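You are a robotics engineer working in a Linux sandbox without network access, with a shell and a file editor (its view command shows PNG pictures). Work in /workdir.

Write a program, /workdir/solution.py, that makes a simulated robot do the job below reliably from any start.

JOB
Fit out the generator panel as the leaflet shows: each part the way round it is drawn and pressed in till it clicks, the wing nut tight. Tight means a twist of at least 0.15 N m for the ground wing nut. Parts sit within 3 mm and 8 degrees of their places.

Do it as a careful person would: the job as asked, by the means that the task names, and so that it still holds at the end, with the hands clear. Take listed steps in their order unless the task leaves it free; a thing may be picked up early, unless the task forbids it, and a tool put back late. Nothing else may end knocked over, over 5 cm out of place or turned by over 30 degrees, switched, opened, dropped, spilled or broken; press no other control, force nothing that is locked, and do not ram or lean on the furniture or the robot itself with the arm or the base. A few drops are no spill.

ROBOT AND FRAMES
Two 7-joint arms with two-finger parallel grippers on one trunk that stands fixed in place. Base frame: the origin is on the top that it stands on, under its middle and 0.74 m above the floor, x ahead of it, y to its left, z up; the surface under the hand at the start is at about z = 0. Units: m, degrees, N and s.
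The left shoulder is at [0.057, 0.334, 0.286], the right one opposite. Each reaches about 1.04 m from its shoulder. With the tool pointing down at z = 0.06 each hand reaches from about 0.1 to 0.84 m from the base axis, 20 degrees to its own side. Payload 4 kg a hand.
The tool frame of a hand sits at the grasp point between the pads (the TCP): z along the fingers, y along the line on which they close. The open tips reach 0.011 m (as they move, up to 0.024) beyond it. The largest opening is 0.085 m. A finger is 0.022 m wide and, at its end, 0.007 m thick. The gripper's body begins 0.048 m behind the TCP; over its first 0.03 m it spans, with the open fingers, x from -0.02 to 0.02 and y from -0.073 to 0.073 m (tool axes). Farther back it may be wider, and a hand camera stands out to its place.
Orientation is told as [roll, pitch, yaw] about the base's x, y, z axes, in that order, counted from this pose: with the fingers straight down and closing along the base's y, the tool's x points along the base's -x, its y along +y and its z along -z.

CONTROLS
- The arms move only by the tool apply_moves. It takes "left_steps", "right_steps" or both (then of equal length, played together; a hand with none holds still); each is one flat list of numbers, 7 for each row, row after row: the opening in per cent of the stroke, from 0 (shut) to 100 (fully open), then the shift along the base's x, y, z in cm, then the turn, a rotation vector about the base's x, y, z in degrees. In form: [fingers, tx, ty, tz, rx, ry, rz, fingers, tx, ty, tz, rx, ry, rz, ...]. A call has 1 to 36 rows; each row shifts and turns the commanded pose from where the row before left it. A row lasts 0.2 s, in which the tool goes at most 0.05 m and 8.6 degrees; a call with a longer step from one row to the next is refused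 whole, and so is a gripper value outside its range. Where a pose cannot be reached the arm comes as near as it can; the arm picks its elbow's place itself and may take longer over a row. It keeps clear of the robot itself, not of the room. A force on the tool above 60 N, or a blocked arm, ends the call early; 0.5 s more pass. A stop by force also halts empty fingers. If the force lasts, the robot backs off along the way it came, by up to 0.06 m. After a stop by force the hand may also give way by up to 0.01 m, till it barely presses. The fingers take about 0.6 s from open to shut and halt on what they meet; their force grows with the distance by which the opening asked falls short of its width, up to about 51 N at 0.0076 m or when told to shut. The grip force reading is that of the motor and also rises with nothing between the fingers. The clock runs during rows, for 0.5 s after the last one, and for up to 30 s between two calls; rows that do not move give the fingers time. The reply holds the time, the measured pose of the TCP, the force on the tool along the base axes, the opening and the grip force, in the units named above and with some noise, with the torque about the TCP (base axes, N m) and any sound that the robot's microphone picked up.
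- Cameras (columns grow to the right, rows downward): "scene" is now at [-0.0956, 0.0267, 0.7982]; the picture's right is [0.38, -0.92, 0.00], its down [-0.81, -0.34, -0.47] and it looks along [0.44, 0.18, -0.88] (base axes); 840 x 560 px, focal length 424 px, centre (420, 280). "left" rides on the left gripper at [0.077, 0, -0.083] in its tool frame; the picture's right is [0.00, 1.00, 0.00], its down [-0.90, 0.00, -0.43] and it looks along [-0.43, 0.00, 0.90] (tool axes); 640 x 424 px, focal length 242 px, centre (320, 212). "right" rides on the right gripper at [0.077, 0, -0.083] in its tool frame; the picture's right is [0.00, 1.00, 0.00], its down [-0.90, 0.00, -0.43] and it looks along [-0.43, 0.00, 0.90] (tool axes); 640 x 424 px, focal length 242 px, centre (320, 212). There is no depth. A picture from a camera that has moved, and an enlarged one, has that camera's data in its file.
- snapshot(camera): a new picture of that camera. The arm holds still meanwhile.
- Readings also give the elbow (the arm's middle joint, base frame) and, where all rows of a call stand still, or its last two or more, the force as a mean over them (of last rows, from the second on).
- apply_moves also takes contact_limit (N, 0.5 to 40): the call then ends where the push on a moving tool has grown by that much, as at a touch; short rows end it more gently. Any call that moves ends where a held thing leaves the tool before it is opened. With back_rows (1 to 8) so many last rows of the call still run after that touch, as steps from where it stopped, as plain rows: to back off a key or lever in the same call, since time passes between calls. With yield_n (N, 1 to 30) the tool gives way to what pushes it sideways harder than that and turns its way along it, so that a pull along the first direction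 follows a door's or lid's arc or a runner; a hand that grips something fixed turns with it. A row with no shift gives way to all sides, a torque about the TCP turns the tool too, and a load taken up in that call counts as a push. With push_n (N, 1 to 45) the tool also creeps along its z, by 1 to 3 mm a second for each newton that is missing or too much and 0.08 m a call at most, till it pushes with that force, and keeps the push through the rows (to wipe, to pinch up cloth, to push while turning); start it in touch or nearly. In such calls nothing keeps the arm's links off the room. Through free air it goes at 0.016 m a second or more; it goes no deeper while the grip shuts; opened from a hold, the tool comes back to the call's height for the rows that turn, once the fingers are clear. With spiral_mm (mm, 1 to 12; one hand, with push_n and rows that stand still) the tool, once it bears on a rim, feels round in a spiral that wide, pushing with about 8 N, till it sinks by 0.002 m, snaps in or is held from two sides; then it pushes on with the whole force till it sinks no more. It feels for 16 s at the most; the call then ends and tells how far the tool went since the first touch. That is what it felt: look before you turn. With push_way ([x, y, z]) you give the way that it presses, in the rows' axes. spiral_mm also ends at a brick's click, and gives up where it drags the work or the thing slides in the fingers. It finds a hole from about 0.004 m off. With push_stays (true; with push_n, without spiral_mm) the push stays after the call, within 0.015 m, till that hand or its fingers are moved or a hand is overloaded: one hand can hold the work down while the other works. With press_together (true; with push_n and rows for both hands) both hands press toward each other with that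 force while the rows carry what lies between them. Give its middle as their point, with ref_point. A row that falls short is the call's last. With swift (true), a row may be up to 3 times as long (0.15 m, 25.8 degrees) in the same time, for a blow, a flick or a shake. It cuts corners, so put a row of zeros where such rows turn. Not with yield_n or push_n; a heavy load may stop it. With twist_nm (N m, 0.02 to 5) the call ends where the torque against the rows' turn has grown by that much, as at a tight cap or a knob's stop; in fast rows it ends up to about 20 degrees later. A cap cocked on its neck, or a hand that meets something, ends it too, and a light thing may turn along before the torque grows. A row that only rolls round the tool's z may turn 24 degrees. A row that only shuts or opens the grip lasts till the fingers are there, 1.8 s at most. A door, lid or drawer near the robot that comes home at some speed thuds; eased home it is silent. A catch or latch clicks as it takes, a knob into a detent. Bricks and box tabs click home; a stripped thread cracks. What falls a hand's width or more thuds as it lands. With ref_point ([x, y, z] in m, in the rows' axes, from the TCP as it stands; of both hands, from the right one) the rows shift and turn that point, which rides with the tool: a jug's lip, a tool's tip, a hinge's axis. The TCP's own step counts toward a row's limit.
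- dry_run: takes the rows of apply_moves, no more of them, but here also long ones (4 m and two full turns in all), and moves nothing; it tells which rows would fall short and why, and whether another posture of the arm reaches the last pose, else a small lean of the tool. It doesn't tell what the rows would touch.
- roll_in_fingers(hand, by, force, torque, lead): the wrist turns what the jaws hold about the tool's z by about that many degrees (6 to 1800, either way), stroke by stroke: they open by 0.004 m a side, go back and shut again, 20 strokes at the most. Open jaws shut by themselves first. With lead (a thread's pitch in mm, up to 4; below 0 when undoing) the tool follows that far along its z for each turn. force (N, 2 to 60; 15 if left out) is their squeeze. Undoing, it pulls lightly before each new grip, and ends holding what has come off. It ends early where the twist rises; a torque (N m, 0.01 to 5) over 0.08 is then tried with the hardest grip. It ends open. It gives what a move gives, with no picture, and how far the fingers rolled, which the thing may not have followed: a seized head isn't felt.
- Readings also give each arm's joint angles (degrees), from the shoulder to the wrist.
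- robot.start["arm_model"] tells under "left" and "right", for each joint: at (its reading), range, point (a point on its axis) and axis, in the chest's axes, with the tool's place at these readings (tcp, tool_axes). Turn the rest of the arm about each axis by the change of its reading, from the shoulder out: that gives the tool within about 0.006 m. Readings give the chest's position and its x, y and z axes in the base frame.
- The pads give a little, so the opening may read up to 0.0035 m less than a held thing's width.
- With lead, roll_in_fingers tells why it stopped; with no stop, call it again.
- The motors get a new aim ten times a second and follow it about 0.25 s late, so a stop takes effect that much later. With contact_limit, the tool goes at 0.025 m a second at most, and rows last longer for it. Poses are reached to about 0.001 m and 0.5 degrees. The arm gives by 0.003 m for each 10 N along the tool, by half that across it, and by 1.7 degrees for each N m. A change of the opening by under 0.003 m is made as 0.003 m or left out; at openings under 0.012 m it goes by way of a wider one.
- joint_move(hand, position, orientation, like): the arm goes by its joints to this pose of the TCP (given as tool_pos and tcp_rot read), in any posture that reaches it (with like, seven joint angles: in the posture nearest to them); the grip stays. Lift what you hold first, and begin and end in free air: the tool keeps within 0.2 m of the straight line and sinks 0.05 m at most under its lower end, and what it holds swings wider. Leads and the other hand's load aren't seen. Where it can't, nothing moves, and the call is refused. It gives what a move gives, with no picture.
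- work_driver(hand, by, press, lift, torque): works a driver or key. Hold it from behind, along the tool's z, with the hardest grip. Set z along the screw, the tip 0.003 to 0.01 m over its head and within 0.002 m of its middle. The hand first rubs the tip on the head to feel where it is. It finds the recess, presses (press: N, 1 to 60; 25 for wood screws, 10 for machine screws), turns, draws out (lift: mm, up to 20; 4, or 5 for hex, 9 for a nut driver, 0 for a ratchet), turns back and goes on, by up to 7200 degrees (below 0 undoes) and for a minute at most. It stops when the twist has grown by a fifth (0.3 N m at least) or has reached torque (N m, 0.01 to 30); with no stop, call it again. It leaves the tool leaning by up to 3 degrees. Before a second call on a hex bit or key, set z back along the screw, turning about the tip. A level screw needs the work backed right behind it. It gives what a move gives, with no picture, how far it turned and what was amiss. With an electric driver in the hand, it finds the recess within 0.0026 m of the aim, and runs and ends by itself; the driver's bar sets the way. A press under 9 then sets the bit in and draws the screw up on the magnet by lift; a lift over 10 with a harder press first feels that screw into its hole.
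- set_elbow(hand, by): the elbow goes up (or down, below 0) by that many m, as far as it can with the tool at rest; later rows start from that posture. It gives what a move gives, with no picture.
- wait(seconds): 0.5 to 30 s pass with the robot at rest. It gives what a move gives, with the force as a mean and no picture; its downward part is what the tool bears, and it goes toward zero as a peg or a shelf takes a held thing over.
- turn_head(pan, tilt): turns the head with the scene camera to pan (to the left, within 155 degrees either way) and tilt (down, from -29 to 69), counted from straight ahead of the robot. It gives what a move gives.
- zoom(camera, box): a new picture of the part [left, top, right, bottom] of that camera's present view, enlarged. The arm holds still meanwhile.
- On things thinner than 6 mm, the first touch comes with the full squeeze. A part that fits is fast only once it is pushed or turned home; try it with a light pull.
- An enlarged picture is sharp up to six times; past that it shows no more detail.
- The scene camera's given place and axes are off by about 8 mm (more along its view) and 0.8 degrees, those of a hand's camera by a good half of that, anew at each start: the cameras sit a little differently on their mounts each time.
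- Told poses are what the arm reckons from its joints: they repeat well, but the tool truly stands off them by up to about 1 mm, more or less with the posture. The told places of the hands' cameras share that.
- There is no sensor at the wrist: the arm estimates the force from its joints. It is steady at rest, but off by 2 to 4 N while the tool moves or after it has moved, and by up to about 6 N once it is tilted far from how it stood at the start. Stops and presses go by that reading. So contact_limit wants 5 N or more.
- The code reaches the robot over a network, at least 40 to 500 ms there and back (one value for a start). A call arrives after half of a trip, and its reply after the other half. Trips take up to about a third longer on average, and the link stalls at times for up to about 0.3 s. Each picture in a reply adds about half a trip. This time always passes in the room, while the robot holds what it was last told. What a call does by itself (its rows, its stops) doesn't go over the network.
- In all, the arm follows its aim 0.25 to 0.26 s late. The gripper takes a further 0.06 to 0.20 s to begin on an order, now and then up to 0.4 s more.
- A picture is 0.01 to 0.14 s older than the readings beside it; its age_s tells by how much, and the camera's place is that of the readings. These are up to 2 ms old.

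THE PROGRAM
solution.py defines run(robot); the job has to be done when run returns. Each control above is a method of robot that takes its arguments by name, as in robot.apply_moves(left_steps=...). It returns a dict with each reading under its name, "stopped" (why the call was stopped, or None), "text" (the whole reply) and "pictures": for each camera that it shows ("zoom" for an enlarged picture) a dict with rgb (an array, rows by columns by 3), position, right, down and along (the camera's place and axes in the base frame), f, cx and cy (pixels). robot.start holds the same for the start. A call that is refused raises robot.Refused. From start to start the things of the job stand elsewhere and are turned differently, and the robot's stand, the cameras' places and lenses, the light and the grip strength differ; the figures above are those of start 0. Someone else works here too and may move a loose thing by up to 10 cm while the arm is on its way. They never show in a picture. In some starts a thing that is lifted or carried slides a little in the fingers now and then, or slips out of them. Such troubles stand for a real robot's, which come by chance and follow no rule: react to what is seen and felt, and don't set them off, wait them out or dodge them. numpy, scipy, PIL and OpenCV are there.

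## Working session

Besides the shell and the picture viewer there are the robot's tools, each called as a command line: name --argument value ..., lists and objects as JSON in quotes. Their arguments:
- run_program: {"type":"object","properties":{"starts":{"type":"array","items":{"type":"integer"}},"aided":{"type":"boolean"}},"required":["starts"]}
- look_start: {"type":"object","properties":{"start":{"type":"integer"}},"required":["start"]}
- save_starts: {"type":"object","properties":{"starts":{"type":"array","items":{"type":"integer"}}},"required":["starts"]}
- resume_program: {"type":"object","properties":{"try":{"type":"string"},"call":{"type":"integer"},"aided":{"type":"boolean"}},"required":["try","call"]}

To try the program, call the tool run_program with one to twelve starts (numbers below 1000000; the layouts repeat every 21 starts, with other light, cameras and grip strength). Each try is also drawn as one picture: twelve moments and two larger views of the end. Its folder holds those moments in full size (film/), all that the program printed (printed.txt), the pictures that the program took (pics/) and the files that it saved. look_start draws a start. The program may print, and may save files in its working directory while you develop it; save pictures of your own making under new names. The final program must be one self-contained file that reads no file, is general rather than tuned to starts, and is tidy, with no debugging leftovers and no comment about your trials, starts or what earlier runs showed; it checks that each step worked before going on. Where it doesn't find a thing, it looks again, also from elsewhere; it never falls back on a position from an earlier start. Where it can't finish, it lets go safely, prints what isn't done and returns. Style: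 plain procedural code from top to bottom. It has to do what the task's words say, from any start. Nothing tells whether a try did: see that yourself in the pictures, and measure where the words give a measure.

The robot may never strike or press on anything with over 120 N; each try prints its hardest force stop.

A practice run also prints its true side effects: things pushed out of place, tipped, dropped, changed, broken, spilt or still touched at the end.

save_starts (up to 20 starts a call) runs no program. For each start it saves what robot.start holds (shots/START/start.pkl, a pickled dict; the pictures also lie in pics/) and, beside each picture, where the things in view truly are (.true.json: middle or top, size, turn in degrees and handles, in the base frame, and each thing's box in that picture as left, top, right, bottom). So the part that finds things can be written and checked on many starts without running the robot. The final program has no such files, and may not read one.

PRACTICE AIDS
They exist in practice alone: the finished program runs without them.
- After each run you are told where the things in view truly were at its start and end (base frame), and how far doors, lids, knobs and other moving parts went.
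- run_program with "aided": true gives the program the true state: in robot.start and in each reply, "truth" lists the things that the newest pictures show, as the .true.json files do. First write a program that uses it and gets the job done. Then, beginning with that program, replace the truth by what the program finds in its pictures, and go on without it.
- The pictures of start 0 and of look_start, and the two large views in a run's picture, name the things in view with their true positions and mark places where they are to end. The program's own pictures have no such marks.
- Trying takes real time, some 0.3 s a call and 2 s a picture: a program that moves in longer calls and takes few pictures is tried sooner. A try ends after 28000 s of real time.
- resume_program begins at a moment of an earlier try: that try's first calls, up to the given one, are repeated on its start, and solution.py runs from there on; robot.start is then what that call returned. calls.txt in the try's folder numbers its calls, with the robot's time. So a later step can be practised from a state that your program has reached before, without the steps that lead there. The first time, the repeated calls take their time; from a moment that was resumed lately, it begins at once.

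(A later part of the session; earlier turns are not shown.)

```bash
cd /workdir; cat dev/src/f_plan.py
```

```text
def limb(first, last, radius):
    """A placed piece round the line between two points."""
    pose = frame(Rotation.align_vectors([last - first], [Z])[0].as_matrix(), first)
    return placed(wrapping(np.outer([0, length(last - first)], Z)), pose, radius)


def column(arm, margin):
    return limb(arm["shoulder"] * [1, 1, 0], arm["shoulder"], 48 * MM + margin)


def arm_pieces(arm, joints, margin):
    """Placed pieces round an arm's links and the body of its hand."""
    (tool,), (places,), _ = forward(arm, np.array([joints]))
    return [limb(arm["shoulder"], places[3], 56 * MM + margin), limb(places[3], places[5], 52 * MM + margin),
            limb(places[5], carry(tool, [0, 0, -0.11]), 48 * MM + margin)]


def hand_piece(tool, margin):
    return placed(wrapping(np.array([[x * side, y, z] for side in (-0.65, 1) for x, z in ((20, 25), (105, -100), (85, -175))
                                     for y in (-75, 75)]) * MM), tool, margin)


def furniture(cell, margin):
    """What stands on the table besides the parts and the arms."""
    return [placed(LEAFLET, cell["leaflet"], 4 * margin), *[placed(piece, cell["panel"], margin) for piece in FIXTURE],
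            *[placed(piece, margin=3 * margin) for piece in MAST]]


def part_pieces(cell, margin, without=None):
    return [placed(KINDS[part["name"]]["hull"], part["pose"], margin) for part in cell["parts"]
            if part is not without and part["state"] != "held"]


def barriers_for(cell, hand, without=None, headroom=0.0):
    """All that an arm has to keep off while the other one is parked; its own column comes first.

    The table's back corners count as taken, as other things are kept there, and so does the room
    behind the head's mast, round which no arm is to reach."""
    other, table, wall = other_hand(hand), levelled(cell["panel"], 0), cell["wall"] / MM
    room = [(oblong(4000, 4000), -200, headroom / MM), (oblong(4000, 1000, 0, wall + 500), 0, 2000),
            *[(oblong(600, 240, x, wall - 120), 0, 215) for x in (-810, 810)]]
    parked = cell["parked"].get(other, joints_of(cell, other))
    return [column(cell["arms"][hand], 3 * MM), column(cell["arms"][other], 3 * MM),
            *[placed(solid("any", layer(outline, low), layer(outline, high)), table) for outline, low, high in room],
            *arm_pieces(cell["arms"][other], parked, 15 * MM),
            hand_piece(forward(cell["arms"][other], np.array([parked]))[0][0], 15 * MM),
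            placed(solid("any", *[layer(oblong(700, 20, -450), z) for z in (0, 1000)])),
            *furniture(cell, cell["doubt"]), *part_pieces(cell, 1 * MM, without)]


def gaps_to(barriers, balls):
    """The least gap between each barrier and each row of balls; 4 cm stands for anything more."""
    flat = balls.reshape(-1, 4)
    gaps = np.full((len(barriers), len(flat)), 0.04, np.float32)
    middles, radii = np.float32(flat[:, :3]), np.float32(flat[:, 3])
    squares = (middles ** 2).sum(1)
    for gap, barrier in zip(gaps, barriers):
        middle, planes = np.float32(barrier["middle"]), np.float32(barrier["planes"])
        near = squares - 2 * middles @ middle + middle @ middle < (barrier["radius"] + radii + 0.04) ** 2
        gap[near] = np.minimum((planes[:, :3] @ middles[near].T + planes[:, 3:]).max(0) - radii[near], 0.04)
    return gaps.reshape(len(barriers), *balls.shape[:-1]).min(-1)


def way_costs(cell, hand, way, balls, barriers):
    """How awkward it is to take the tool along each of several ways, and the best joints to begin each with.

    way is a list of stations, each an array with one tool pose for each way.  The cost is infinite
    where the arm can't follow or where something would be touched."""
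    arm = cell["arms"][hand]
    costs, starts = np.full(len(way[0]), np.inf), np.zeros((len(way[0]), 7))
    joints, elbows, spare = (np.array(values) for values in zip(*[postures(arm, tools) for tools in way]))
    spare = np.where(np.abs(np.diff(joints, axis=0)).max((0, 3), initial=0) < 55, spare.min(0), -1)
    left = np.flatnonzero(spare.max(1) > 0)
    if len(left):
        gaps = np.min([gaps_to(barriers, carry_balls(tools[left], balls)) for tools in way], axis=0)
        costs[left] = np.where(gaps.min(0) > 0, 1.5 * np.exp(-np.maximum(gaps, 0) / (6 * MM)).sum(0), np.inf)
    which, posture = np.nonzero((spare > 0) & np.isfinite(costs)[:, None])
    if len(which):
        wrists = [tools[which, :3, 3] - WRIST_TO_TOOL * tools[which, :3, 2] for tools in way]
        links = [link_balls(arm["shoulder"], elbows[end, which, posture], wrists[end]) for end in (0, -1)]
        gaps = gaps_to(barriers[1:], np.hstack(links)).min(0)
        each = np.full(spare.shape, np.inf)
        each[which, posture] = np.where(gaps > 0, 3 * np.exp(-spare[which, posture] / 10) + 4 * (1 - gaps / 0.04) ** 2, np.inf)
        each += np.tile(SWIVELS ** 2, 2) + (joints[0, ..., 6] / 150) ** 2 + np.abs(joints[0, ..., 4]) / 120
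        each += sum(8 * np.exp(-(length(joints[0] - failed) / 30) ** 2) for failed in cell["failed"][hand])
        costs, starts = costs + each.min(1), joints[0, np.arange(len(each)), each.argmin(1)]
    else:
        costs[:] = np.inf
    return costs, starts


def from_above(tools, rise):
    """The stations of a straight way down to these tool poses."""
    return [shift(0, 0, share * rise) @ tools for share in (1, 0.6, 0.3, 0)]


def arm_gaps(arm, joints, balls, barriers):
    """The least gap between each barrier and the hand or the links, for rows of joint angles."""
    tools, places, _ = forward(arm, joints)
    return np.minimum(gaps_to(barriers, carry_balls(tools, balls)),
                      gaps_to([barriers[1], *barriers[1:]], link_balls(arm["shoulder"], places[:, 3], places[:, 5])))


def swing_is_clear(arm, first, last, balls, barriers):
    """Whether the arm can go by its joints between two postures, with more room the farther it is from both."""
    joints = np.linspace(first, last, int(np.abs(last - first).max() / 2.5) + 3)
    track = forward(arm, joints)[0][:, :3, 3]
    if length(track - np.linspace(track[0], track[-1], len(track))).max() > 0.16 \
            or track[:, 2].min() < track[[0, -1], 2].min() - 0.035:
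        return False
    gaps = arm_gaps(arm, joints, balls, barriers)
    needed = np.minimum(*[gaps[:, [end]] - 4 * MM + 0.1 * length(track - track[end]) for end in (0, -1)])
    return (gaps > np.minimum(needed, 0.02)).all()


def folded(arm, bearings):
    """Postures with the hand drawn up high, close to the shoulder."""
    return np.array([[bearing, 0, 0, 80, 0, 100, 0] for bearing in bearings], float) * arm["signs"]


def road_map(arm, start, goal, known, balls, barriers, seed):
    """Free postures round the way between two others, which come first, and the effort of each likely leg."""
    random = np.random.default_rng(seed)
    shares = np.clip(random.uniform(-0.2, 1.2, (300, 1)), 0, 1)
    stops = start + shares * (goal - start) + random.uniform(0, 1, (300, 1)) * random.normal(
        [0, -20, 0, 0, 0, 0, 0], [30, 15, 15, 20, 15, 20, 25], (300, 7))
    raised = [exact_joints(arm, shift(0, 0, rise) @ forward(arm, end[None])[0][0], end)
              for end in (start, goal) for rise in (0.06, 0.13, 0.22)]
    stops = np.vstack([raised, folded(arm, range(-160, 161, 40)), stops])
    stops = np.clip(stops, arm["limits"][:, 0] + [6, 6, 6, 15, 6, 6, 6], arm["limits"][:, 1] - 6)
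    free = (arm_gaps(arm, stops, balls, barriers).min(0) > 0.025) & (np.abs(stops[:, 5]) > 8)
    stops = np.vstack([start, goal, *known, stops[free][:70]])
    halfway = ((stops[:, None] + stops) / 2).reshape(-1, 7)
    places = forward(arm, stops)[0][:, :3, 3]
    likely = length(forward(arm, halfway)[0][:, :3, 3] - ((places[:, None] + places) / 2).reshape(-1, 3)) < 0.16
    likely[likely] = arm_gaps(arm, halfway[likely], balls, barriers).min(0) > -5 * MM
    effort = length((stops[:, None] - stops) * [1, 1, 1, 1, 0.6, 0.6, 0.4]) + 30
    return stops, np.where(likely.reshape(effort.shape), effort, np.inf)


def find_route(cell, hand, goal, balls, barriers, attempt):
    """Postures by which the arm gets to the goal's joints, or None.  Each attempt goes another way."""
    arm, start = cell["arms"][hand], joints_of(cell, hand)
    if attempt == 0 and swing_is_clear(arm, start, goal, balls, barriers):
        return goal[None]
    stops, effort = road_map(arm, start, goal, cell["trail"][hand][-8:] if attempt % 2 else [], balls, barriers, attempt)
    effort[0, 1] = np.inf
    checked = set()
    for _ in range(600):
        before = shortest_path(effort, method="D", indices=0, return_predecessors=True)[1]
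        route = [1]
        while route[0] > 0:
            route.insert(0, before[route[0]])
        if route[0] < 0:
            break
        for leg in zip(route, route[1:]):
            if leg not in checked and not swing_is_clear(arm, *stops[list(leg)], balls, barriers):
                effort[leg] = effort[leg[::-1]] = np.inf
                break
            checked.add(leg)
        else:
            return stops[route[1:]]
    return None


# ---------------------------------------------------------------- moving

def ask(cell, control, **arguments):
    """Call one of the robot's controls and keep its readings and what it heard."""
    reply = getattr(cell["robot"], control)(**arguments)
    cell["readings"].update(reply)
    cell["heard"] += str(reply.get("heard") or "")
    return reply


def other_hand(hand):
    return HANDS[hand == HANDS[0]]


def joints_of(cell, hand):
    return np.array(cell["readings"][f"{hand}_joint angles"])


def gap_of(cell, hand):
    return cell["readings"][f"{hand}_finger_gap"]


def tool_of(cell, hand):
    rotation = Rotation.from_euler("xyz", cell["readings"][f"{hand}_tcp_rot"], degrees=True)
    return frame(rotation.as_matrix() @ POINTING_DOWN, cell["readings"][f"{hand}_tool_pos"])


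def play(cell, hand, rows, **options):
    """Run rows of shifts (m) and turns (degrees) with the hand's opening as last set."""
    opening = np.clip(100 * cell["openings"][hand] / WIDEST, 0, 100)
    steps = [float(value) for row in rows for value in (opening, *np.multiply(row, [100, 100, 100, 1, 1, 1]))]
    return ask(cell, "apply_moves", **{f"{hand}_steps": steps}, **options)


def still(count):
    return np.zeros((count, 6))


def set_fingers(cell, hand, gap):
    cell["openings"][hand] = gap
    play(cell, hand, still(1))


def glide(cell, hand, target, pace=20 * MM, **options):
    """Take the tool straight to a pose, at so much a row.  Tells whether nothing stopped it."""
    tool = tool_of(cell, hand)
    way = np.r_[target[:3, 3] - tool[:3, 3], rotation_between(tool, target)]
    count = int(np.clip(np.ceil(max(length(way[:3]) / pace, length(way[3:]) / 5)), 1, 36))
    return not play(cell, hand, [way / count] * count, **options)["stopped"]


def rise_to(cell, hand, target):
    """Take the tool up to a pose, also if something slips from the fingers on the way."""
    return glide(cell, hand, target) or glide(cell, hand, target)


def lift(cell, hand, height):
    return rise_to(cell, hand, shift(0, 0, height) @ tool_of(cell, hand))


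def loaded_hand(cell, hand):
    """The balls of the hand as it is now, with what it holds."""
    balls = hand_balls(gap_of(cell, hand))
    for part in cell["parts"]:
        if part["state"] == "held" and part["hand"] == hand:
            shape = KINDS[part["name"]]
            corners = shape["middle"] + shape["half"] * np.array(list(itertools.product((-1, 0, 1), repeat=3)))
            balls = np.vstack([balls, np.c_[carry(part["in_hand"], corners), np.zeros(27)]])
    return balls


def swing(cell, hand, goal):
    """Take the arm by its joints, well above the table, to the goal.  Tells whether it got there."""
    barriers = barriers_for(cell, hand, headroom=45 * MM)
    for attempt in range(4):
        route = find_route(cell, hand, goal, loaded_hand(cell, hand), barriers, attempt)
        if route is None:
            continue
        try:
            for joints, tool in zip(route, forward(cell["arms"][hand], route)[0]):
                cell["trail"][hand].append(joints_of(cell, hand))
                angles = Rotation.from_matrix(tool[:3, :3] @ POINTING_DOWN).as_euler("xyz", degrees=True)
                if ask(cell, "joint_move", hand=hand, position=tool[:3, 3].tolist(), orientation=angles.tolist(),
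                       like=joints.tolist())["stopped"]:
                    return False
            return True
        except cell["robot"].Refused:
            continue
    return False


def park(cell, hand):
    """Fold an arm up, away from the work, unless it is so already."""
    arm = cell["arms"][hand]
    if hand in cell["parked"]:
        places = forward(arm, np.array([cell["parked"][hand], joints_of(cell, hand)]))[1]
        if length(places[0] - places[1]).max() < 0.05 or swing(cell, hand, cell["parked"][hand]):
            return True
    joints = folded(arm, range(-160, 161, 10))
    tools = forward(arm, joints)[0]
    apart = np.minimum(length(tools[:, :2, 3] - cell["panel"][:2, 3]), 0.62) + np.minimum(
        length(tools[:, :2, 3] - cell["arms"][other_hand(hand)]["shoulder"][:2]), 0.8)
    room = arm_gaps(arm, joints, hand_balls(WIDEST), barriers_for(cell, hand)).min(0)
    stretch = np.cumsum(room < 0.025)
    handy = stretch == stretch[np.where(room < 0.025, np.inf, length(tools[:, :3, 3] - cell["panel"][:3, 3])).argmin()]
    worth = apart - np.abs(joints[:, 0] - joints_of(cell, hand)[0]) / 1500 + 30 * room + handy
    for choice in joints[np.argsort(-worth)[:12:3]]:
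        if swing(cell, hand, choice):
            cell["parked"][hand] = choice
            return True
    return False


def travel(cell, hand, tool, joints):
    """Park the other arm, then take this one's tool to a pose in about the given posture."""
    if park(cell, other_hand(hand)) and swing(cell, hand, exact_joints(cell["arms"][hand], tool, joints)):
        return True
    cell["failed"][hand].append(joints)
    return False
```

```bash
cd /workdir; cat dev/src/g_see.py
```

```text
# ---------------------------------------------------------------- finding the parts

def look(cell, camera, points=None):
    """A new view from a camera, enlarged round the points if any are given."""
    errors = cell["errors"][camera]
    if points is None:
        cell["wide"][camera] = view_of(ask(cell, "snapshot", camera=camera)["pictures"][camera], errors)
        return cell["wide"][camera]
    wide = cell["wide"][camera]
    told = wide["told"] if camera == "scene" else tool_of(cell, camera) @ CAMERA_MOUNT
    size = np.array(wide["image"].shape[1::-1])
    pixels = np.clip(project(dict(wide, pose=nudged(told, errors)), points), 0, size)
    half = size / 2 * np.clip((np.ptp(pixels, axis=0) / size).max(), 1 / 6, 0.95)
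    middle = np.clip((pixels.min(0) + pixels.max(0)) / 2, half, size - half)
    box = np.round([*(middle - half), *(middle + half)]).astype(int).tolist()
    return view_of(ask(cell, "zoom", camera=camera, box=box)["pictures"]["zoom"], errors)


def around(point, reach):
    return point + reach * np.vstack([np.eye(3), -np.eye(3)])


def finger_pieces(tool, gap, margin):
    inner, tip = gap / 2 / MM, tip_reach(gap) / MM
    pieces = [solid("dark", *[layer(oblong(40, 80), z) for z in (-47, -95)])]
    for side in (1, -1):
        pieces += [solid("dark", *[layer(oblong(22, 7, 0, side * (inner + 3.5)), z) for z in (tip, tip - 38)]),
                   solid("dark", *[layer(oblong(16, 7, 0, side * (inner + 10.5)), z) for z in (tip - 6, tip - 38)]),
                   solid("dark", layer(oblong(28, 32, 0, side * (inner + 16)), tip - 38),
                         layer(oblong(39, 60, 0, side * 45), -75))]
    return [placed(piece, tool, margin) for piece in pieces]


def screens_for(cell, camera, margin, without=None):
    """All that is known to stand in a camera's view."""
    screens = [*furniture(cell, margin / 2), *part_pieces(cell, margin, without)]
    for hand, arm in cell["arms"].items():
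        links = arm_pieces(arm, joints_of(cell, hand), 2 * margin)
        screens += [column(arm, margin), *links[:2]]
        if hand == camera:
            screens += finger_pieces(tool_of(cell, hand), gap_of(cell, hand), margin / 2)
        else:
            screens += [links[2], hand_piece(tool_of(cell, hand), 2 * margin)]
    eye = cell["wide"]["scene"]["pose"][:3, 3] if camera == "scene" else (tool_of(cell, camera) @ CAMERA_MOUNT)[:3, 3]
    return [screen for screen in screens if (screen["planes"] @ [*eye, 1]).max() > 0.01]


def screens_over_plate(cell, camera, without=None):
    """The same for a look at the plate, which does not screen what is on it."""
    inside = [*carry(cell["panel"], [0, 0, -38 * MM]), 1]
    return [screen for screen in screens_for(cell, camera, 1.5 * MM, without) if (screen["planes"] @ inside).max() > 0]


def on_work_top(cell, points):
    """Which points lie over the stretch of table on which parts are looked for."""
    x, y = np.moveaxis(carry(inverse(cell["panel"]), points)[..., :2], -1, 0)
    return (np.abs(x) < 0.68) & (y > -0.37) & (y < cell["wall"] - np.where(np.abs(x) < 0.52, 0.04, 0.2))


def gradients(image):
    """The picture's slopes to the right and downward, evened out between its light and dark places."""
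    scale = 4 * np.sqrt(image.mean(2, keepdims=True) + 20)
    return [cv2.Sobel(image, cv2.CV_32F, *order) / scale for order in ((1, 0), (0, 1))]


def strange_places(cell, view, screens):
    """Places on the table that show edges all round which belong to nothing known, the plainest first."""
    right, down = gradients(view["image"])
    terms = np.stack([(right * right).sum(2), (down * down).sum(2), (right * down).sum(2)], -1)
    power = terms[..., 0] + terms[..., 1]
    rows, columns = np.nonzero(power > 1.5)
    points = point_under(view, np.c_[columns, rows] + 0.5, 12 * MM)
    keep = on_work_top(cell, points) & (pixel_size(view, points) < 3.5 * MM)
    keep[keep] = ~screened(screens, view["pose"][:3, 3], point_under(view, np.c_[columns, rows][keep] + 0.5, 0))
    terms = (terms / (power[..., None] + 6))[rows[keep], columns[keep]] * pixel_size(view, points[keep])[:, None] / 3
    step = 4 * MM
    grid = level_grid(cell["panel"][:3, 3], 0.9, step, 12 * MM)
    sums = np.zeros(grid.shape)
    np.add.at(sums, tuple(np.round((points[keep] - grid[0, 0])[:, 1::-1] / step).astype(int).T), terms)
    xx, yy, xy = np.moveaxis(cv2.GaussianBlur(sums, (0, 0), 4) * 2 * np.pi * 4 ** 2, -1, 0)
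    all_round = (xx + yy) / 2 - np.hypot((xx - yy) / 2, xy)
    peaks = (all_round > 9 * MM) & (all_round == ndimage.maximum_filter(all_round, 9))
    return grid[peaks][np.argsort(-all_round[peaks])]


def colours_agree(shape, pose, view, screens):
    """Whether each solid piece that shows has its own colour just inside its outline, where glare doesn't hide it."""
    chosen = outline_points(shape, pose, view, screens)
    pixels, across = edge_profiles(shape, pose, view, chosen, 1)[:2]
    inward = 1.2 * MM / pixel_size(view, pose[:3, 3])
    inside = sample(view["image"], (pixels - inward * across)[None])[0] + 8
    ground = view["image"][::4, ::4].reshape(-1, 3) + 8
    greyest = np.ptp(ground, axis=1) / ground.max(1) < 0.25
    grey = np.median(ground[greyest], axis=0) if greyest.mean() > 0.1 else np.full(3, ground.mean())
    for index, piece in enumerate(shape["pieces"]):
        own = shape["owner"][chosen] == index
        if piece["planes"] is None or shape["span"][chosen][own].sum() < 25 * MM:
            continue
        red, green, blue = colours = (inside[own] / grey).T
        agreeing = {"warm": red > 1.5 * blue, "green": (green > 1.2 * red) & (green > 1.2 * blue), "blue": blue > 1.3 * red,
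                    "dark": (green < 0.85) & (colours.max(0) < 2 * colours.min(0)), "pale": colours.min(0) > 0.6,
                    "any": True}[piece["colour"]]
        if np.mean(agreeing) < 0.25:
            return False
    return True


def settle(shape, pose, view, screens, doubt):
    """Fit a part that rests on a level top, from a pose that is up to `doubt` mm off."""
    spin = 0 if shape["alike"] == 0 and lean_of(pose[:3, 2]) % 179 < 1 else 2 + doubt
    return fit(shape, pose, view, [doubt, doubt, 0.4, 0, 0, spin], screens=screens)


def fit_freely(shape, pose, view, screens):
    """Fit a part that may lean and whose height isn't known, so that its distance has to follow from its size."""
    axes = Rotation.align_vectors([pose[:3, 3] - view["pose"][:3, 3]], [Z])[0].as_matrix()
    pose = fit(shape, pose, view, [2, 2, 10, 8, 8, 6], axes, screens)[0]
    return fit(shape, pose, view, [1, 1, 4, 3, 3, 3], axes, screens)


def shown_share(shape, pose, view, screens):
    """How much of a model's outline lies in the picture and is not screened."""
    unbounded = dict(view, centre=view["centre"] + 5000, image=np.empty((10000, 10000, 0)))
    shown, whole = outline_points(shape, pose, view, screens), outline_points(shape, pose, unbounded)
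    return seen_spans(shape, pose, view, shown).sum() / max(seen_spans(shape, pose, view, whole).sum(), 1 * MM)


def rough_poses(view, place, lies):
    """Slide and spin parts, each in a given way to lie, round a place.  Returns the names and poses that match best."""
    scale = min(pixel_size(view, place) / MM, 1)
    right, down = gradients(cv2.resize(view["image"], None, fx=scale, fy=scale, interpolation=cv2.INTER_AREA))
    total, reach = (right ** 2 + down ** 2).sum(2) + 1e-6, 30
    maps = []
    for angle in np.arange(12) * np.pi / 12:
        power = ((right * np.float32(np.cos(angle)) + down * np.float32(np.sin(angle))) ** 2).sum(2)
        clear = cv2.dilate(power / (power + 3) * (power / total) ** 6, np.ones((3, 3)))
        maps.append(np.pad(cv2.GaussianBlur(clear, (0, 0), 0.8) - 0.45, reach))
    windows = np.lib.stride_tricks.sliding_window_view(np.array(maps), (2 * reach + 1,) * 2, axis=(1, 2))
    guesses = []
    for name, lie in lies:
        shape, matches = KINDS[name], []
        alike = shape["alike"] if lean_of(lie[:3, 2]) % 179 < 1 else 1
        for yaw in np.arange(0, 360 / alike, 10) if alike else [0]:
            pose = turn(Z, yaw) @ lie
            pose[:2, 3] += (place - carry(pose, shape["middle"]))[:2]
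            chosen = outline_points(shape, pose, view)[::2]
            points = carry(pose, shape["points"][chosen])
            pixels = project(view, points)
            along = project(view, points + 0.1 * MM * shape["along"][chosen] @ pose[:3, :3].T) - pixels
            bins = np.round(np.arctan2(along[:, 0], -along[:, 1]) * 12 / np.pi).astype(int) % 12
            columns, rows = (pixels * scale).astype(int).T
            match = np.tensordot(np.float32(seen_spans(shape, pose, view, chosen)), windows[bins, rows, columns], 1)
            offset = (np.array(np.unravel_index(match.argmax(), match.shape))[::-1] - reach) / scale
            middle = carry(pose, shape["middle"])
            moved = point_under(view, project(view, middle) + offset, middle[2]) - middle
            matches.append((match.max(), name, shift(*moved) @ pose))
        guesses += sorted(matches, key=lambda guess: -guess[0])[:2]
    return [guess[1:] for guess in sorted(guesses, key=lambda guess: -guess[0])[:14]]


def recognise(view, place, names, screens, floor=None, earlier=None):
    """The part of one of these kinds that lies near a place, or None.

    It rests on the table, unless a floor is given: then it may lie or lean any way at about that height.
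    Less proof is asked for where it bears out an earlier sight of a part."""
    if floor is None:
        lies = [(name, rest) for name in names for rest in KINDS[name]["rests"]]
    else:
        lies = [(name, shift(0, 0, floor) @ lie) for name in names for lie in KINDS[name]["rests"] + KINDS[name]["leans"]]
    found = []
    for name, pose in rough_poses(view, place, lies) + ([(earlier["name"], earlier["pose"])] if earlier else []):
        shape = KINDS[name]
        pose, met = settle(shape, pose, view, screens, 1.5) if floor is None else fit_freely(shape, pose, view, screens)
        shown = seen_spans(shape, pose, view, outline_points(shape, pose, view, screens)).sum()
        part = dict(name=name, pose=pose, state="loose", floor=floor, met=met, worth=shown * (met - 0.45))
        if earlier and length(middle_of(part) - middle_of(earlier)) < 8 * MM:
            proved = met > 0.47 and shown_share(shape, pose, view, screens) > 0.45
        else:
            proved = met > (0.52 if name in BARE_METAL else 0.58) and shown_share(shape, pose, view, screens) > 0.6 \
                and (floor is not None or colours_agree(shape, pose, view, screens))
        if proved:
            found.append(part)
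    return max(found, key=lambda part: part["worth"], default=None)


def middle_of(part):
    return carry(part["pose"], KINDS[part["name"]]["middle"])


def loose_parts(cell, name=None):
    return [part for part in cell["parts"] if part["state"] == "loose" and name in (None, part["name"])]


def missing_names(cell):
    """The kinds of which fewer are known than the leaflet lists."""
    return [name for name in KINDS
            if sum(part["name"] == name for part in cell["parts"]) < sum(step[0] == name for step in STEPS)]


def forget(cell, part):
    part["state"] = "gone"
    cell["last seen"][part["name"]] = middle_of(part)
    cell["parts"] = [other for other in cell["parts"] if other is not part]


def note(cell, part):
    """Add a part that was just seen to the known ones, in place of any that it can't be there along with."""
    def distance(other):
        return length((middle_of(other) - middle_of(part))[:2])
    for other in loose_parts(cell):
        if distance(other) < 0.015:
            forget(cell, other)
    if part["name"] not in missing_names(cell):
        forget(cell, min(loose_parts(cell, part["name"]), key=distance))
    cell["parts"].append(part)


def examine(cell, camera, place, names, floor=None, earlier=None):
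    """Look closely at a place.  Returns the part that lies there, if it is of one of these kinds."""
    def distance(part):
        return length((middle_of(part) - place)[:2])
    known = [part for part in loose_parts(cell) if distance(part) < 0.04 and part["name"] in names]
    screens = screens_for(cell, camera, 1 * MM, min(known, key=distance, default=None))
    return recognise(look(cell, camera, around(place, 0.06)), place, names, screens, floor, earlier)


def scan(cell, camera, view, near=None):
    """Examine whatever this view shows on the table that is not accounted for.  Returns the places left unexplained."""
    tried, unexplained = [], []
    for _ in range(24):
        margin = (7 if camera == "scene" else 5) * MM
        places = [place for place in strange_places(cell, view, screens_for(cell, camera, margin))
                  if all(length(place - other) > 0.03 for other in tried)
                  and (near is None or length((place - near)[:2]) < 0.16)]
        names = sorted({*missing_names(cell), *[part["name"] for part in loose_parts(cell)]})
        if not places or not names or (near is None and not missing_names(cell)):
            break
        tried.append(places[0])
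        part = examine(cell, camera, places[0], names)
        if part:
            note(cell, part)
        else:
            unexplained.append(places[0])
    return unexplained


def hunt(cell, camera, name, places):
    """Look at these places in turn, on the table or the plate, for a part that may lie any way there."""
    found = []
    for place in places:
        part = examine(cell, camera, place, [name], PLATE_HEIGHT if place[2] > PLATE_HEIGHT else 0.0)
        if part:
            found.append(part)
            if part["met"] > 0.74:
                break
    if found:
        note(cell, max(found, key=lambda part: part["worth"]))


def review(cell, hand, earlier):
    """Look again, from close by, at a part and at what lies round it.  Returns the part as now seen, or None."""
    place = middle_of(earlier)
    view = look(cell, hand)
    for other in loose_parts(cell):
        shape, screens = KINDS[other["name"]], screens_for(cell, hand, 1 * MM, other)
        if 0 < length(middle_of(other) - place) < 0.12 and shown_share(shape, other["pose"], view, screens) > 0.8:
            pose, met = settle(shape, other["pose"], view, screens, 3)
            if met > 0.6:
                other["pose"] = pose
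    forget(cell, earlier)
    part = examine(cell, hand, place, [earlier["name"]], earlier["floor"], earlier)
    if part:
        note(cell, part)
    scan(cell, hand, view, place)
    return part


def lookouts(target, distances):
    """Tool poses from which the hand's camera has the target a little above the middle of its picture."""
    poses = []
    for lean, bearings in ((0, [0]), (20, range(0, 360, 45)), (40, range(0, 360, 45))):
        for bearing, yaw, distance in itertools.product(bearings, range(0, 360, 45), distances):
            tool = turn(Z, bearing) @ turn(Y, lean) @ turn(Z, yaw) @ frame(POINTING_DOWN)
            sight = carry(CAMERA_MOUNT, unit([0, -0.3, 1]) * distance)
            poses.append(shift(*(target - carry(tool, sight))) @ tool)
    return np.array(poses)


def go_and_look_at(cell, target, hands, distances, extra_cost=None):
    """Bring a hand's camera to where it has a clear view of the target.  Returns that hand, or None."""
    tools = lookouts(target, distances)
    eyes = (tools @ CAMERA_MOUNT)[:, :3, 3]
    standing = [*furniture(cell, 1 * MM), *[column(arm, 15 * MM) for arm in cell["arms"].values()]]
    blocked = np.array([screened(standing, eye, target[None] + [0, 0, 5 * MM])[0] for eye in eyes])
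    options = []
    for hand in hands:
        costs, joints = way_costs(cell, hand, [tools], hand_balls(WIDEST) + [0, 0, 0, 0.02],
                                  barriers_for(cell, hand, headroom=70 * MM))
        costs += np.where(blocked, np.inf, lean_of(unit(eyes - target)) / 25 + 5 * length(eyes - target))
        costs += np.abs(joints - joints_of(cell, hand)).max(1) / 150 + (extra_cost(tools) if extra_cost else 0)
        options += [(costs[k], hand, tools[k], joints[k]) for k in np.argsort(costs)[:3] if np.isfinite(costs[k])]
    for _, hand, tool, joints in sorted(options, key=lambda option: option[0]):
        if travel(cell, hand, tool, joints):
            return hand
    return None


def search(cell, names, near):
    """Look over the table, with the head and then with the hands, until none of these kinds is missing.

    A single part is also hunted for round where it was last seen; on the plate too, if it may have fallen there."""
    def missing():
        return set(names) & set(missing_names(cell))
    unseen = level_grid(cell["panel"][:3, 3], 0.8, 0.02, 15 * MM).reshape(-1, 3)
    unseen = unseen[on_work_top(cell, unseen)]
    unseen = unseen[gaps_to(screens_for(cell, "scene", 0), np.c_[unseen, np.full(len(unseen), 0.01)][:, None]).min(0) > 0]
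    plate = carry(cell["panel"], [[x * MM, y * MM, 10 * MM] for x in range(-175, 176, 50) for y in (-55, 0, 55)])
    unseen = np.vstack([unseen, plate]) if near[2] > 35 * MM else unseen
    on_plate = unseen[:, 2] > PLATE_HEIGHT
    away = length((unseen - near)[:, :2])
    worth = np.where(on_plate, 8 * np.exp(-(away / 0.15) ** 2), np.exp(-(away / 0.3) ** 2))
    for hand in HANDS:
        if length(tool_of(cell, hand)[:3, 3] - near) < 0.13:
            scan(cell, hand, look(cell, hand), near)
    for attempt in range(14):
        if not missing():
            break
        if attempt == 0:
            camera = "scene"
            for hand in HANDS:
                park(cell, hand)
        else:
            density = np.exp(-(length(unseen[:, None] - unseen) / 0.08) ** 2) @ worth
            target = unseen[(density * np.sqrt(worth)).argmax()]
            worth[length(unseen - target) < 0.04] *= 0.3
            camera = go_and_look_at(cell, target, HANDS, (0.24, 0.34))
            if camera is None:
                continue
        view = look(cell, camera)
        unexplained = scan(cell, camera, view)
        clear = in_picture(view, unseen, 15) & (pixel_size(view, unseen) < np.where(on_plate, 1.7, 3) * MM)
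        for among, margin in ((on_plate, 0), (~on_plate, 15 * MM)):
            clear[among] &= ~screened(screens_for(cell, camera, margin), view["pose"][:3, 3], unseen[among])
        if camera == "scene":
            clear &= ~on_plate
        elif len(names) == 1 and missing():
            places = [place for place in [*unexplained, *unseen[clear & on_plate]] if length((place - near)[:2]) < 0.25]
            hunt(cell, camera, names[0], sorted(places, key=lambda place: length((place - near)[:2])))
        doubtful = on_plate | np.any([length(unseen - place) < 0.035 for place in unexplained], axis=0)
        worth[clear] *= np.where(doubtful, 0.4, 0.05)[clear]
    return not missing()


# ---------------------------------------------------------------- the first look round

def survey_room(cell, view):
    """Note the leaflet and the wall as this view of the head shows them.  Tells whether it shows both."""
    leaflet, met = find_leaflet(view, cell["panel"])
    wall = find_wall(view, cell["panel"], leaflet)
    if met < 0.45 or wall is None:
        return False
    cell.update(leaflet=leaflet, wall=wall)
    return True


def find_work(cell):
    """Find the panel, the leaflet and the wall with the head, turning it if need be."""
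    pan = cell["readings"]["head pan, tilt"][0]
    view = cell["wide"]["scene"]
    for turned in (0, -35, 35, -70, 70, -110, 110):
        if turned:
            ask(cell, "turn_head", pan=float(np.clip(pan + turned, -150, 150)), tilt=58)
            view = look(cell, "scene")
        cell["panel"], met = find_panel(view)
        if met > 0.55 and survey_room(cell, view):
            return sight_plate(cell, "scene", view)
    return False


def sight_plate(cell, camera, view=None):
    """Measure the plate in a view, and improve what is known of it and of the cameras."""
    view = view or look(cell, camera, carry(cell["panel"], layer(oblong(430, 210), 0) * MM))
    screens = screens_over_plate(cell, camera)
    starts = [fit(shape, cell["panel"], view, [12, 12, 8, 1, 1, 1.5], screens=screens)[0] for shape in (PLATE, RIMS)]
    pose, met = max([fit(RIMS, start, view, [2, 2, 4, 1.5, 1.5, 0.5], screens=screens) for start in starts],
                    key=lambda found: found[1])
    points = RIMS["points"][outline_points(RIMS, pose, view, screens)]
    if met < 0.7 or len(points) < 120:
        return False
    points = points[::len(points) // 12]
    cell["sightings"] = [sighting for sighting in cell["sightings"] if not sighting[0] == camera == "scene"]
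    cell["sightings"].append((camera, view["told"], points, unit(carry(inverse(view["pose"]) @ pose, points))))
    panel, cell["errors"] = adjust_cameras(cell["sightings"], cell["panel"])
    cell.update(leaflet=panel @ inverse(cell["panel"]) @ cell["leaflet"], panel=panel)
    return True


def calibrate(cell, hand):
    """Look at the plate with a hand's camera, turned a different way each time.  Tells whether that worked."""
    taken, good = [], 0

    def likeness(tools):
        return sum(6 * np.maximum(tools[:, :3, 0] @ earlier[:3, 0] + 0.3, 0) ** 2 for earlier in taken)
    for _ in range(6):
        if go_and_look_at(cell, cell["panel"][:3, 3], [hand], (0.26, 0.32, 0.42), likeness):
            taken.append(tool_of(cell, hand))
            good += sight_plate(cell, hand)
        if good == 3:
            return True
    return good >= 2
```

```bash
cd /workdir; cat dev/src/h_grasp.py
```

```text
# ---------------------------------------------------------------- choosing how to take a part
# A part gets to its seat by one errand or several.  Each errand ends at a stage: a set of poses in
# which the part may be left, with what it would cost to go on from each.

HOVER = 70 * MM
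SLACK = 9 * MM
STEEPEST = 62
PAD_HALF_WIDTH = 11 * MM
STROKE_TURNS = (50, 100, 150, 200)
NO_PLAN = dict(cost=np.inf)


def floor_under(pose, name):
    """The level plane on which a part rests in this pose, in its own frame: the plate, if it hangs in a hole."""
    lowest = carry(pose, KINDS[name]["corners"])[:, 2].min()
    return pose[2] - [0, 0, 0, max(lowest, PLATE_HEIGHT) if pose[2, 3] > PLATE_HEIGHT - 3 * MM else lowest]


def grasps_for(name, floors, steepest):
    """Ways to hold a part by its flange with the fingertips clear of two planes, one at each end of the errand.

    Yields, for each width across the pads, the tool's poses in the part's frame and their costs."""
    shape = KINDS[name]
    groups = [(shape["width"][1], (0, 180)), (shape["width"][0], (90, 270))]
    if name == NUT:
        groups = groups[:1]
    elif len(shape["pieces"][0]["corners"]) > 32:
        groups = [(shape["width"][0], range(0, 360, 30))]
    centre = np.array([0, 0, shape["height"] / 2, 1])
    clearance = (2.5 if name == NUT else 1.5) * MM
    for width, bearings in groups:
        grasps, costs = [], []
        for bearing, pitch in itertools.product(bearings, range(-180, 180, 12)):
            axes = (turn(Z, bearing) @ frame(POINTING_DOWN) @ turn(Y, pitch))[:3, :3]
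            sideways, closing, downward = (np.array(floors)[:, :3] @ axes).T
            leans = np.degrees(np.arccos(np.clip(-downward, -1, 1)))
            if (leans > steepest).any() or np.abs(closing).max() > 0.25:
                continue
            asides = np.array([0, -2.5, 2.5, -5, 5])[:, None] * MM
            room = floors @ centre + asides * sideways - clearance - np.abs(sideways) * PAD_HALF_WIDTH
            depths = np.minimum(((room - np.abs(closing) * (width / 2 + 7 * MM)) / -downward).min(1), 6 * MM)
            best = (np.minimum(depths, 3 * MM) - 0.2 * np.abs(asides[:, 0])).argmax()
            if depths[best] > -1.7 * MM:
                grasps.append(frame(axes, centre[:3] + axes @ [asides[best, 0], 0, depths[best] - tip_reach(width)]))
                costs.append(leans @ [0.02, 0.06] + 300 * max(3 * MM - depths[best], 0))
        if grasps:
            yield width, np.array(grasps), np.array(costs)


def seat_stage(cell, step):
    """All the poses in which the step's part sits as the leaflet draws it."""
    name, seat = step
    count = 12 if name == NUT else KINDS[name]["alike"] or 12
    goals = [cell["panel"] @ shift(*np.multiply(seat, MM)) @ turn(Z, 360 * k / count) for k in range(count)]
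    steepest, turns = (1, STROKE_TURNS) if name == NUT else (25, ())
    return dict(goals=np.array(goals), onward=np.zeros(count), floor=[0, 0, 1, 0], steepest=steepest, turns=turns, last=True)


def table_stage(spots, name, rest):
    """The poses in which a part may rest, this side up, on these spots of the table."""
    goals = np.array([shift(*spot) @ turn(Z, yaw) @ rest for spot in spots for yaw in range(0, 360, 30)])
    return dict(goals=goals, onward=np.zeros(len(goals)), floor=floor_under(rest, name), steepest=STEEPEST, turns=(), last=False)


def grasp_costs(cell, hand, part, poses, width, grasps, turns=()):
    """The costs and first joints of coming down on the part in each pose with each grasp, and then turning it."""
    tools = (poses[:, None] @ grasps).reshape(-1, 4, 4)
    way = from_above(tools, HOVER) + [tools @ turn(Z, angle) for angle in turns]
    costs, joints = way_costs(cell, hand, way, hand_balls(width + SLACK), barriers_for(cell, hand, part))
    return costs.reshape(len(poses), -1), joints.reshape(len(poses), -1, 7)


def errands_of(cell, hand, part, starts, stage):
    """For each pose that a part may start from, the easiest way for a hand to take it to a stage."""
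    plans = [NO_PLAN] * len(starts)
    floors = [floor_under(starts[0], part["name"]), stage["floor"]]
    for width, grasps, costs in grasps_for(part["name"], floors, [STEEPEST, stage["steepest"]]):
        taking, joints = grasp_costs(cell, hand, part, starts, width, grasps)
        costs = costs + taking + length(joints - joints_of(cell, hand)) / 120
        able = np.isfinite(costs).any(0)
        if able.any():
            placing = grasp_costs(cell, hand, part, stage["goals"], width, grasps[able], stage["turns"])[0]
            costs[:, able] += (placing + stage["onward"][:, None]).min(0)
        for k, best in enumerate(costs.argmin(1)):
            if costs[k, best] < plans[k]["cost"]:
                plans[k] = dict(cost=costs[k, best], hand=hand, part=part, width=width, grasp=grasps[best],
                                joints=joints[k, best], stage=stage)
    return plans


def easiest(plans):
    return min(plans, key=lambda plan: plan["cost"], default=NO_PLAN)


def errands(cell, part, starts, stages):
    """For each pose that a part may start from, the easiest errand by either hand to any of the stages."""
    options = [errands_of(cell, hand, part, starts, stage) for hand in HANDS for stage in stages]
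    return [easiest(plans) for plans in zip(*options)]


def reach_costs(cell, hand, points, leans):
    """How awkward it is for a hand to come down on each of these points, turned as suits it best."""
    rotations = np.array([turn(Z, yaw) @ frame(POINTING_DOWN) @ turn(Y, lean) for yaw in range(0, 360, 90) for lean in leans])
    tools = np.array([shift(*point) @ rotations @ shift(0, 0, -0.03) for point in points]).reshape(-1, 4, 4)
    costs = way_costs(cell, hand, from_above(tools, HOVER)[::3], hand_balls(0.05), barriers_for(cell, hand))[0]
    return costs.reshape(len(points), -1).min(1)


def standing_things(cell, without=None):
    return [*furniture(cell, 1 * MM), *part_pieces(cell, 0, without), *[column(arm, 0) for arm in cell["arms"].values()]]


def free_spots(cell, hands, part, step):
    """A few clear places on the table that these hands reach, and from which the step's seat is handy."""
    spots = level_grid(cell["panel"][:3, 3], 0.6, 0.04, 0).reshape(-1, 3)
    spots = spots[on_work_top(cell, spots) & (carry(inverse(cell["panel"]), spots)[:, 1] > -0.27)]
    room = gaps_to(standing_things(cell), np.c_[spots + 0.02 * Z, np.full(len(spots), 0.04)][:, None]).min(0)
    spots, room = spots[room > 0.02], room[room > 0.02]
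    seat = carry(cell["panel"], np.multiply(step[1], MM)) + 0.02 * Z
    reach = {hand: reach_costs(cell, hand, spots + 0.02 * Z, [0]) for hand in HANDS}
    onward = np.min([reach[hand] + reach_costs(cell, hand, [seat], [0, -24, 24]) for hand in HANDS], axis=0)
    chosen = []
    for hand in hands:
        costs = reach[hand] + onward + 2 * length(spots - middle_of(part)) + 2 * length(spots - seat) - 50 * room
        for _ in range(3):
            for spot in chosen:
                costs[length(spots - spot) < 0.09] = np.inf
            chosen.append(spots[costs.argmin()])
    return chosen


def plan_push(cell, part, stages):
    """The easiest way to push a part that can't be gripped where it lies to where it can."""
    corners, middle = carry(part["pose"], KINDS[part["name"]]["corners"]), middle_of(part)
    pushes = np.vstack([layer(circle(2 * distance, corners=12), 0) for distance in (0.035, 0.08)])
    swept = corners + np.linspace(0, 1, 5)[:, None, None, None] * pushes[:, None]
    room = gaps_to(standing_things(cell, part), np.concatenate([swept, 0 * swept[..., :1]], -1))
    clear = (room >= np.minimum(room[:, :1], 2 * MM)).all((0, 1)) & on_work_top(cell, middle + pushes)
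    onward = errands(cell, part, np.array([shift(*push) @ part["pose"] for push in pushes]), stages)
    body, plans = [placed(KINDS[part["name"]]["hull"], part["pose"], 2 * MM)], []
    for push, after in zip(pushes[clear], np.array(onward)[clear]):
        behind = middle - unit(push) * (((middle - corners) @ unit(push)).max() + 22 * MM)
        heading = np.degrees(np.arctan2(push[1], push[0]))
        tools = np.array([shift(*behind[:2], 3 * MM + 16 * MM * np.sin(np.radians(lean)))
                          @ turn(turn(Z, bearing)[:3, 0], lean) @ turn(Z, heading + yaw) @ frame(POINTING_DOWN)
                          @ shift(0, 0, -tip_reach(SLACK))
                          for lean in (0, 15, 30, 45) for bearing in range(0, 360, 45) for yaw in (90, 180, 270)])
        way = from_above(tools, HOVER)
        beside = np.min([gaps_to(body, carry_balls(station, hand_balls(SLACK)))[0] for station in way], axis=0) > 0
        way += [shift(*share * push) @ tools for share in (0.4, 0.8, 1.2)]
        for hand in HANDS:
            costs, joints = way_costs(cell, hand, way, hand_balls(SLACK), barriers_for(cell, hand, part))
            costs += np.where(beside, after["cost"] + 6 + lean_of(-tools[:, :3, 2]) / 15, np.inf)
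            costs += length(joints - joints_of(cell, hand)) / 120
            best = costs.argmin()
            plans.append(dict(cost=costs[best], hand=hand, part=part, width=0, grasp=inverse(part["pose"]) @ tools[best],
                              joints=joints[best], push=push))
    return easiest(plans)


def plan_by_stages(cell, part, step):
    """The easiest errand that takes a part to a better place or pose for the step."""
    stages, spots = [seat_stage(cell, step)], free_spots(cell, HANDS, part, step)
    for rest in [rest for rest in KINDS[part["name"]]["rests"] if lean_of(rest[:3, 2]) < 150]:
        stage = table_stage(spots, part["name"], rest)
        onward = np.array([plan["cost"] + 6 for plan in errands(cell, part, stage["goals"], stages)])
        stages.append(dict(stage, onward=onward))
        plan, = errands(cell, part, part["pose"][None], stages[-1:])
        if np.isfinite(plan["cost"]):
            return plan
    return plan_push(cell, part, stages)


def plan_step(cell, step):
    """The easiest errand that furthers a step, or None: a part straight to its seat if that goes well.

    A round part whose turn matters has to stand before it is fitted, as its turn doesn't show otherwise."""
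    parts = loose_parts(cell, step[0])
    best = easiest([errands(cell, part, part["pose"][None], [seat_stage(cell, step)])[0] for part in parts
                    if step[0] != "round outlet" or lean_of(part["pose"][:3, 2]) < 10])
    if best["cost"] > 16:
        best = easiest([best, *[plan_by_stages(cell, part, step) for part in parts]])
    return best if np.isfinite(best["cost"]) else None
```

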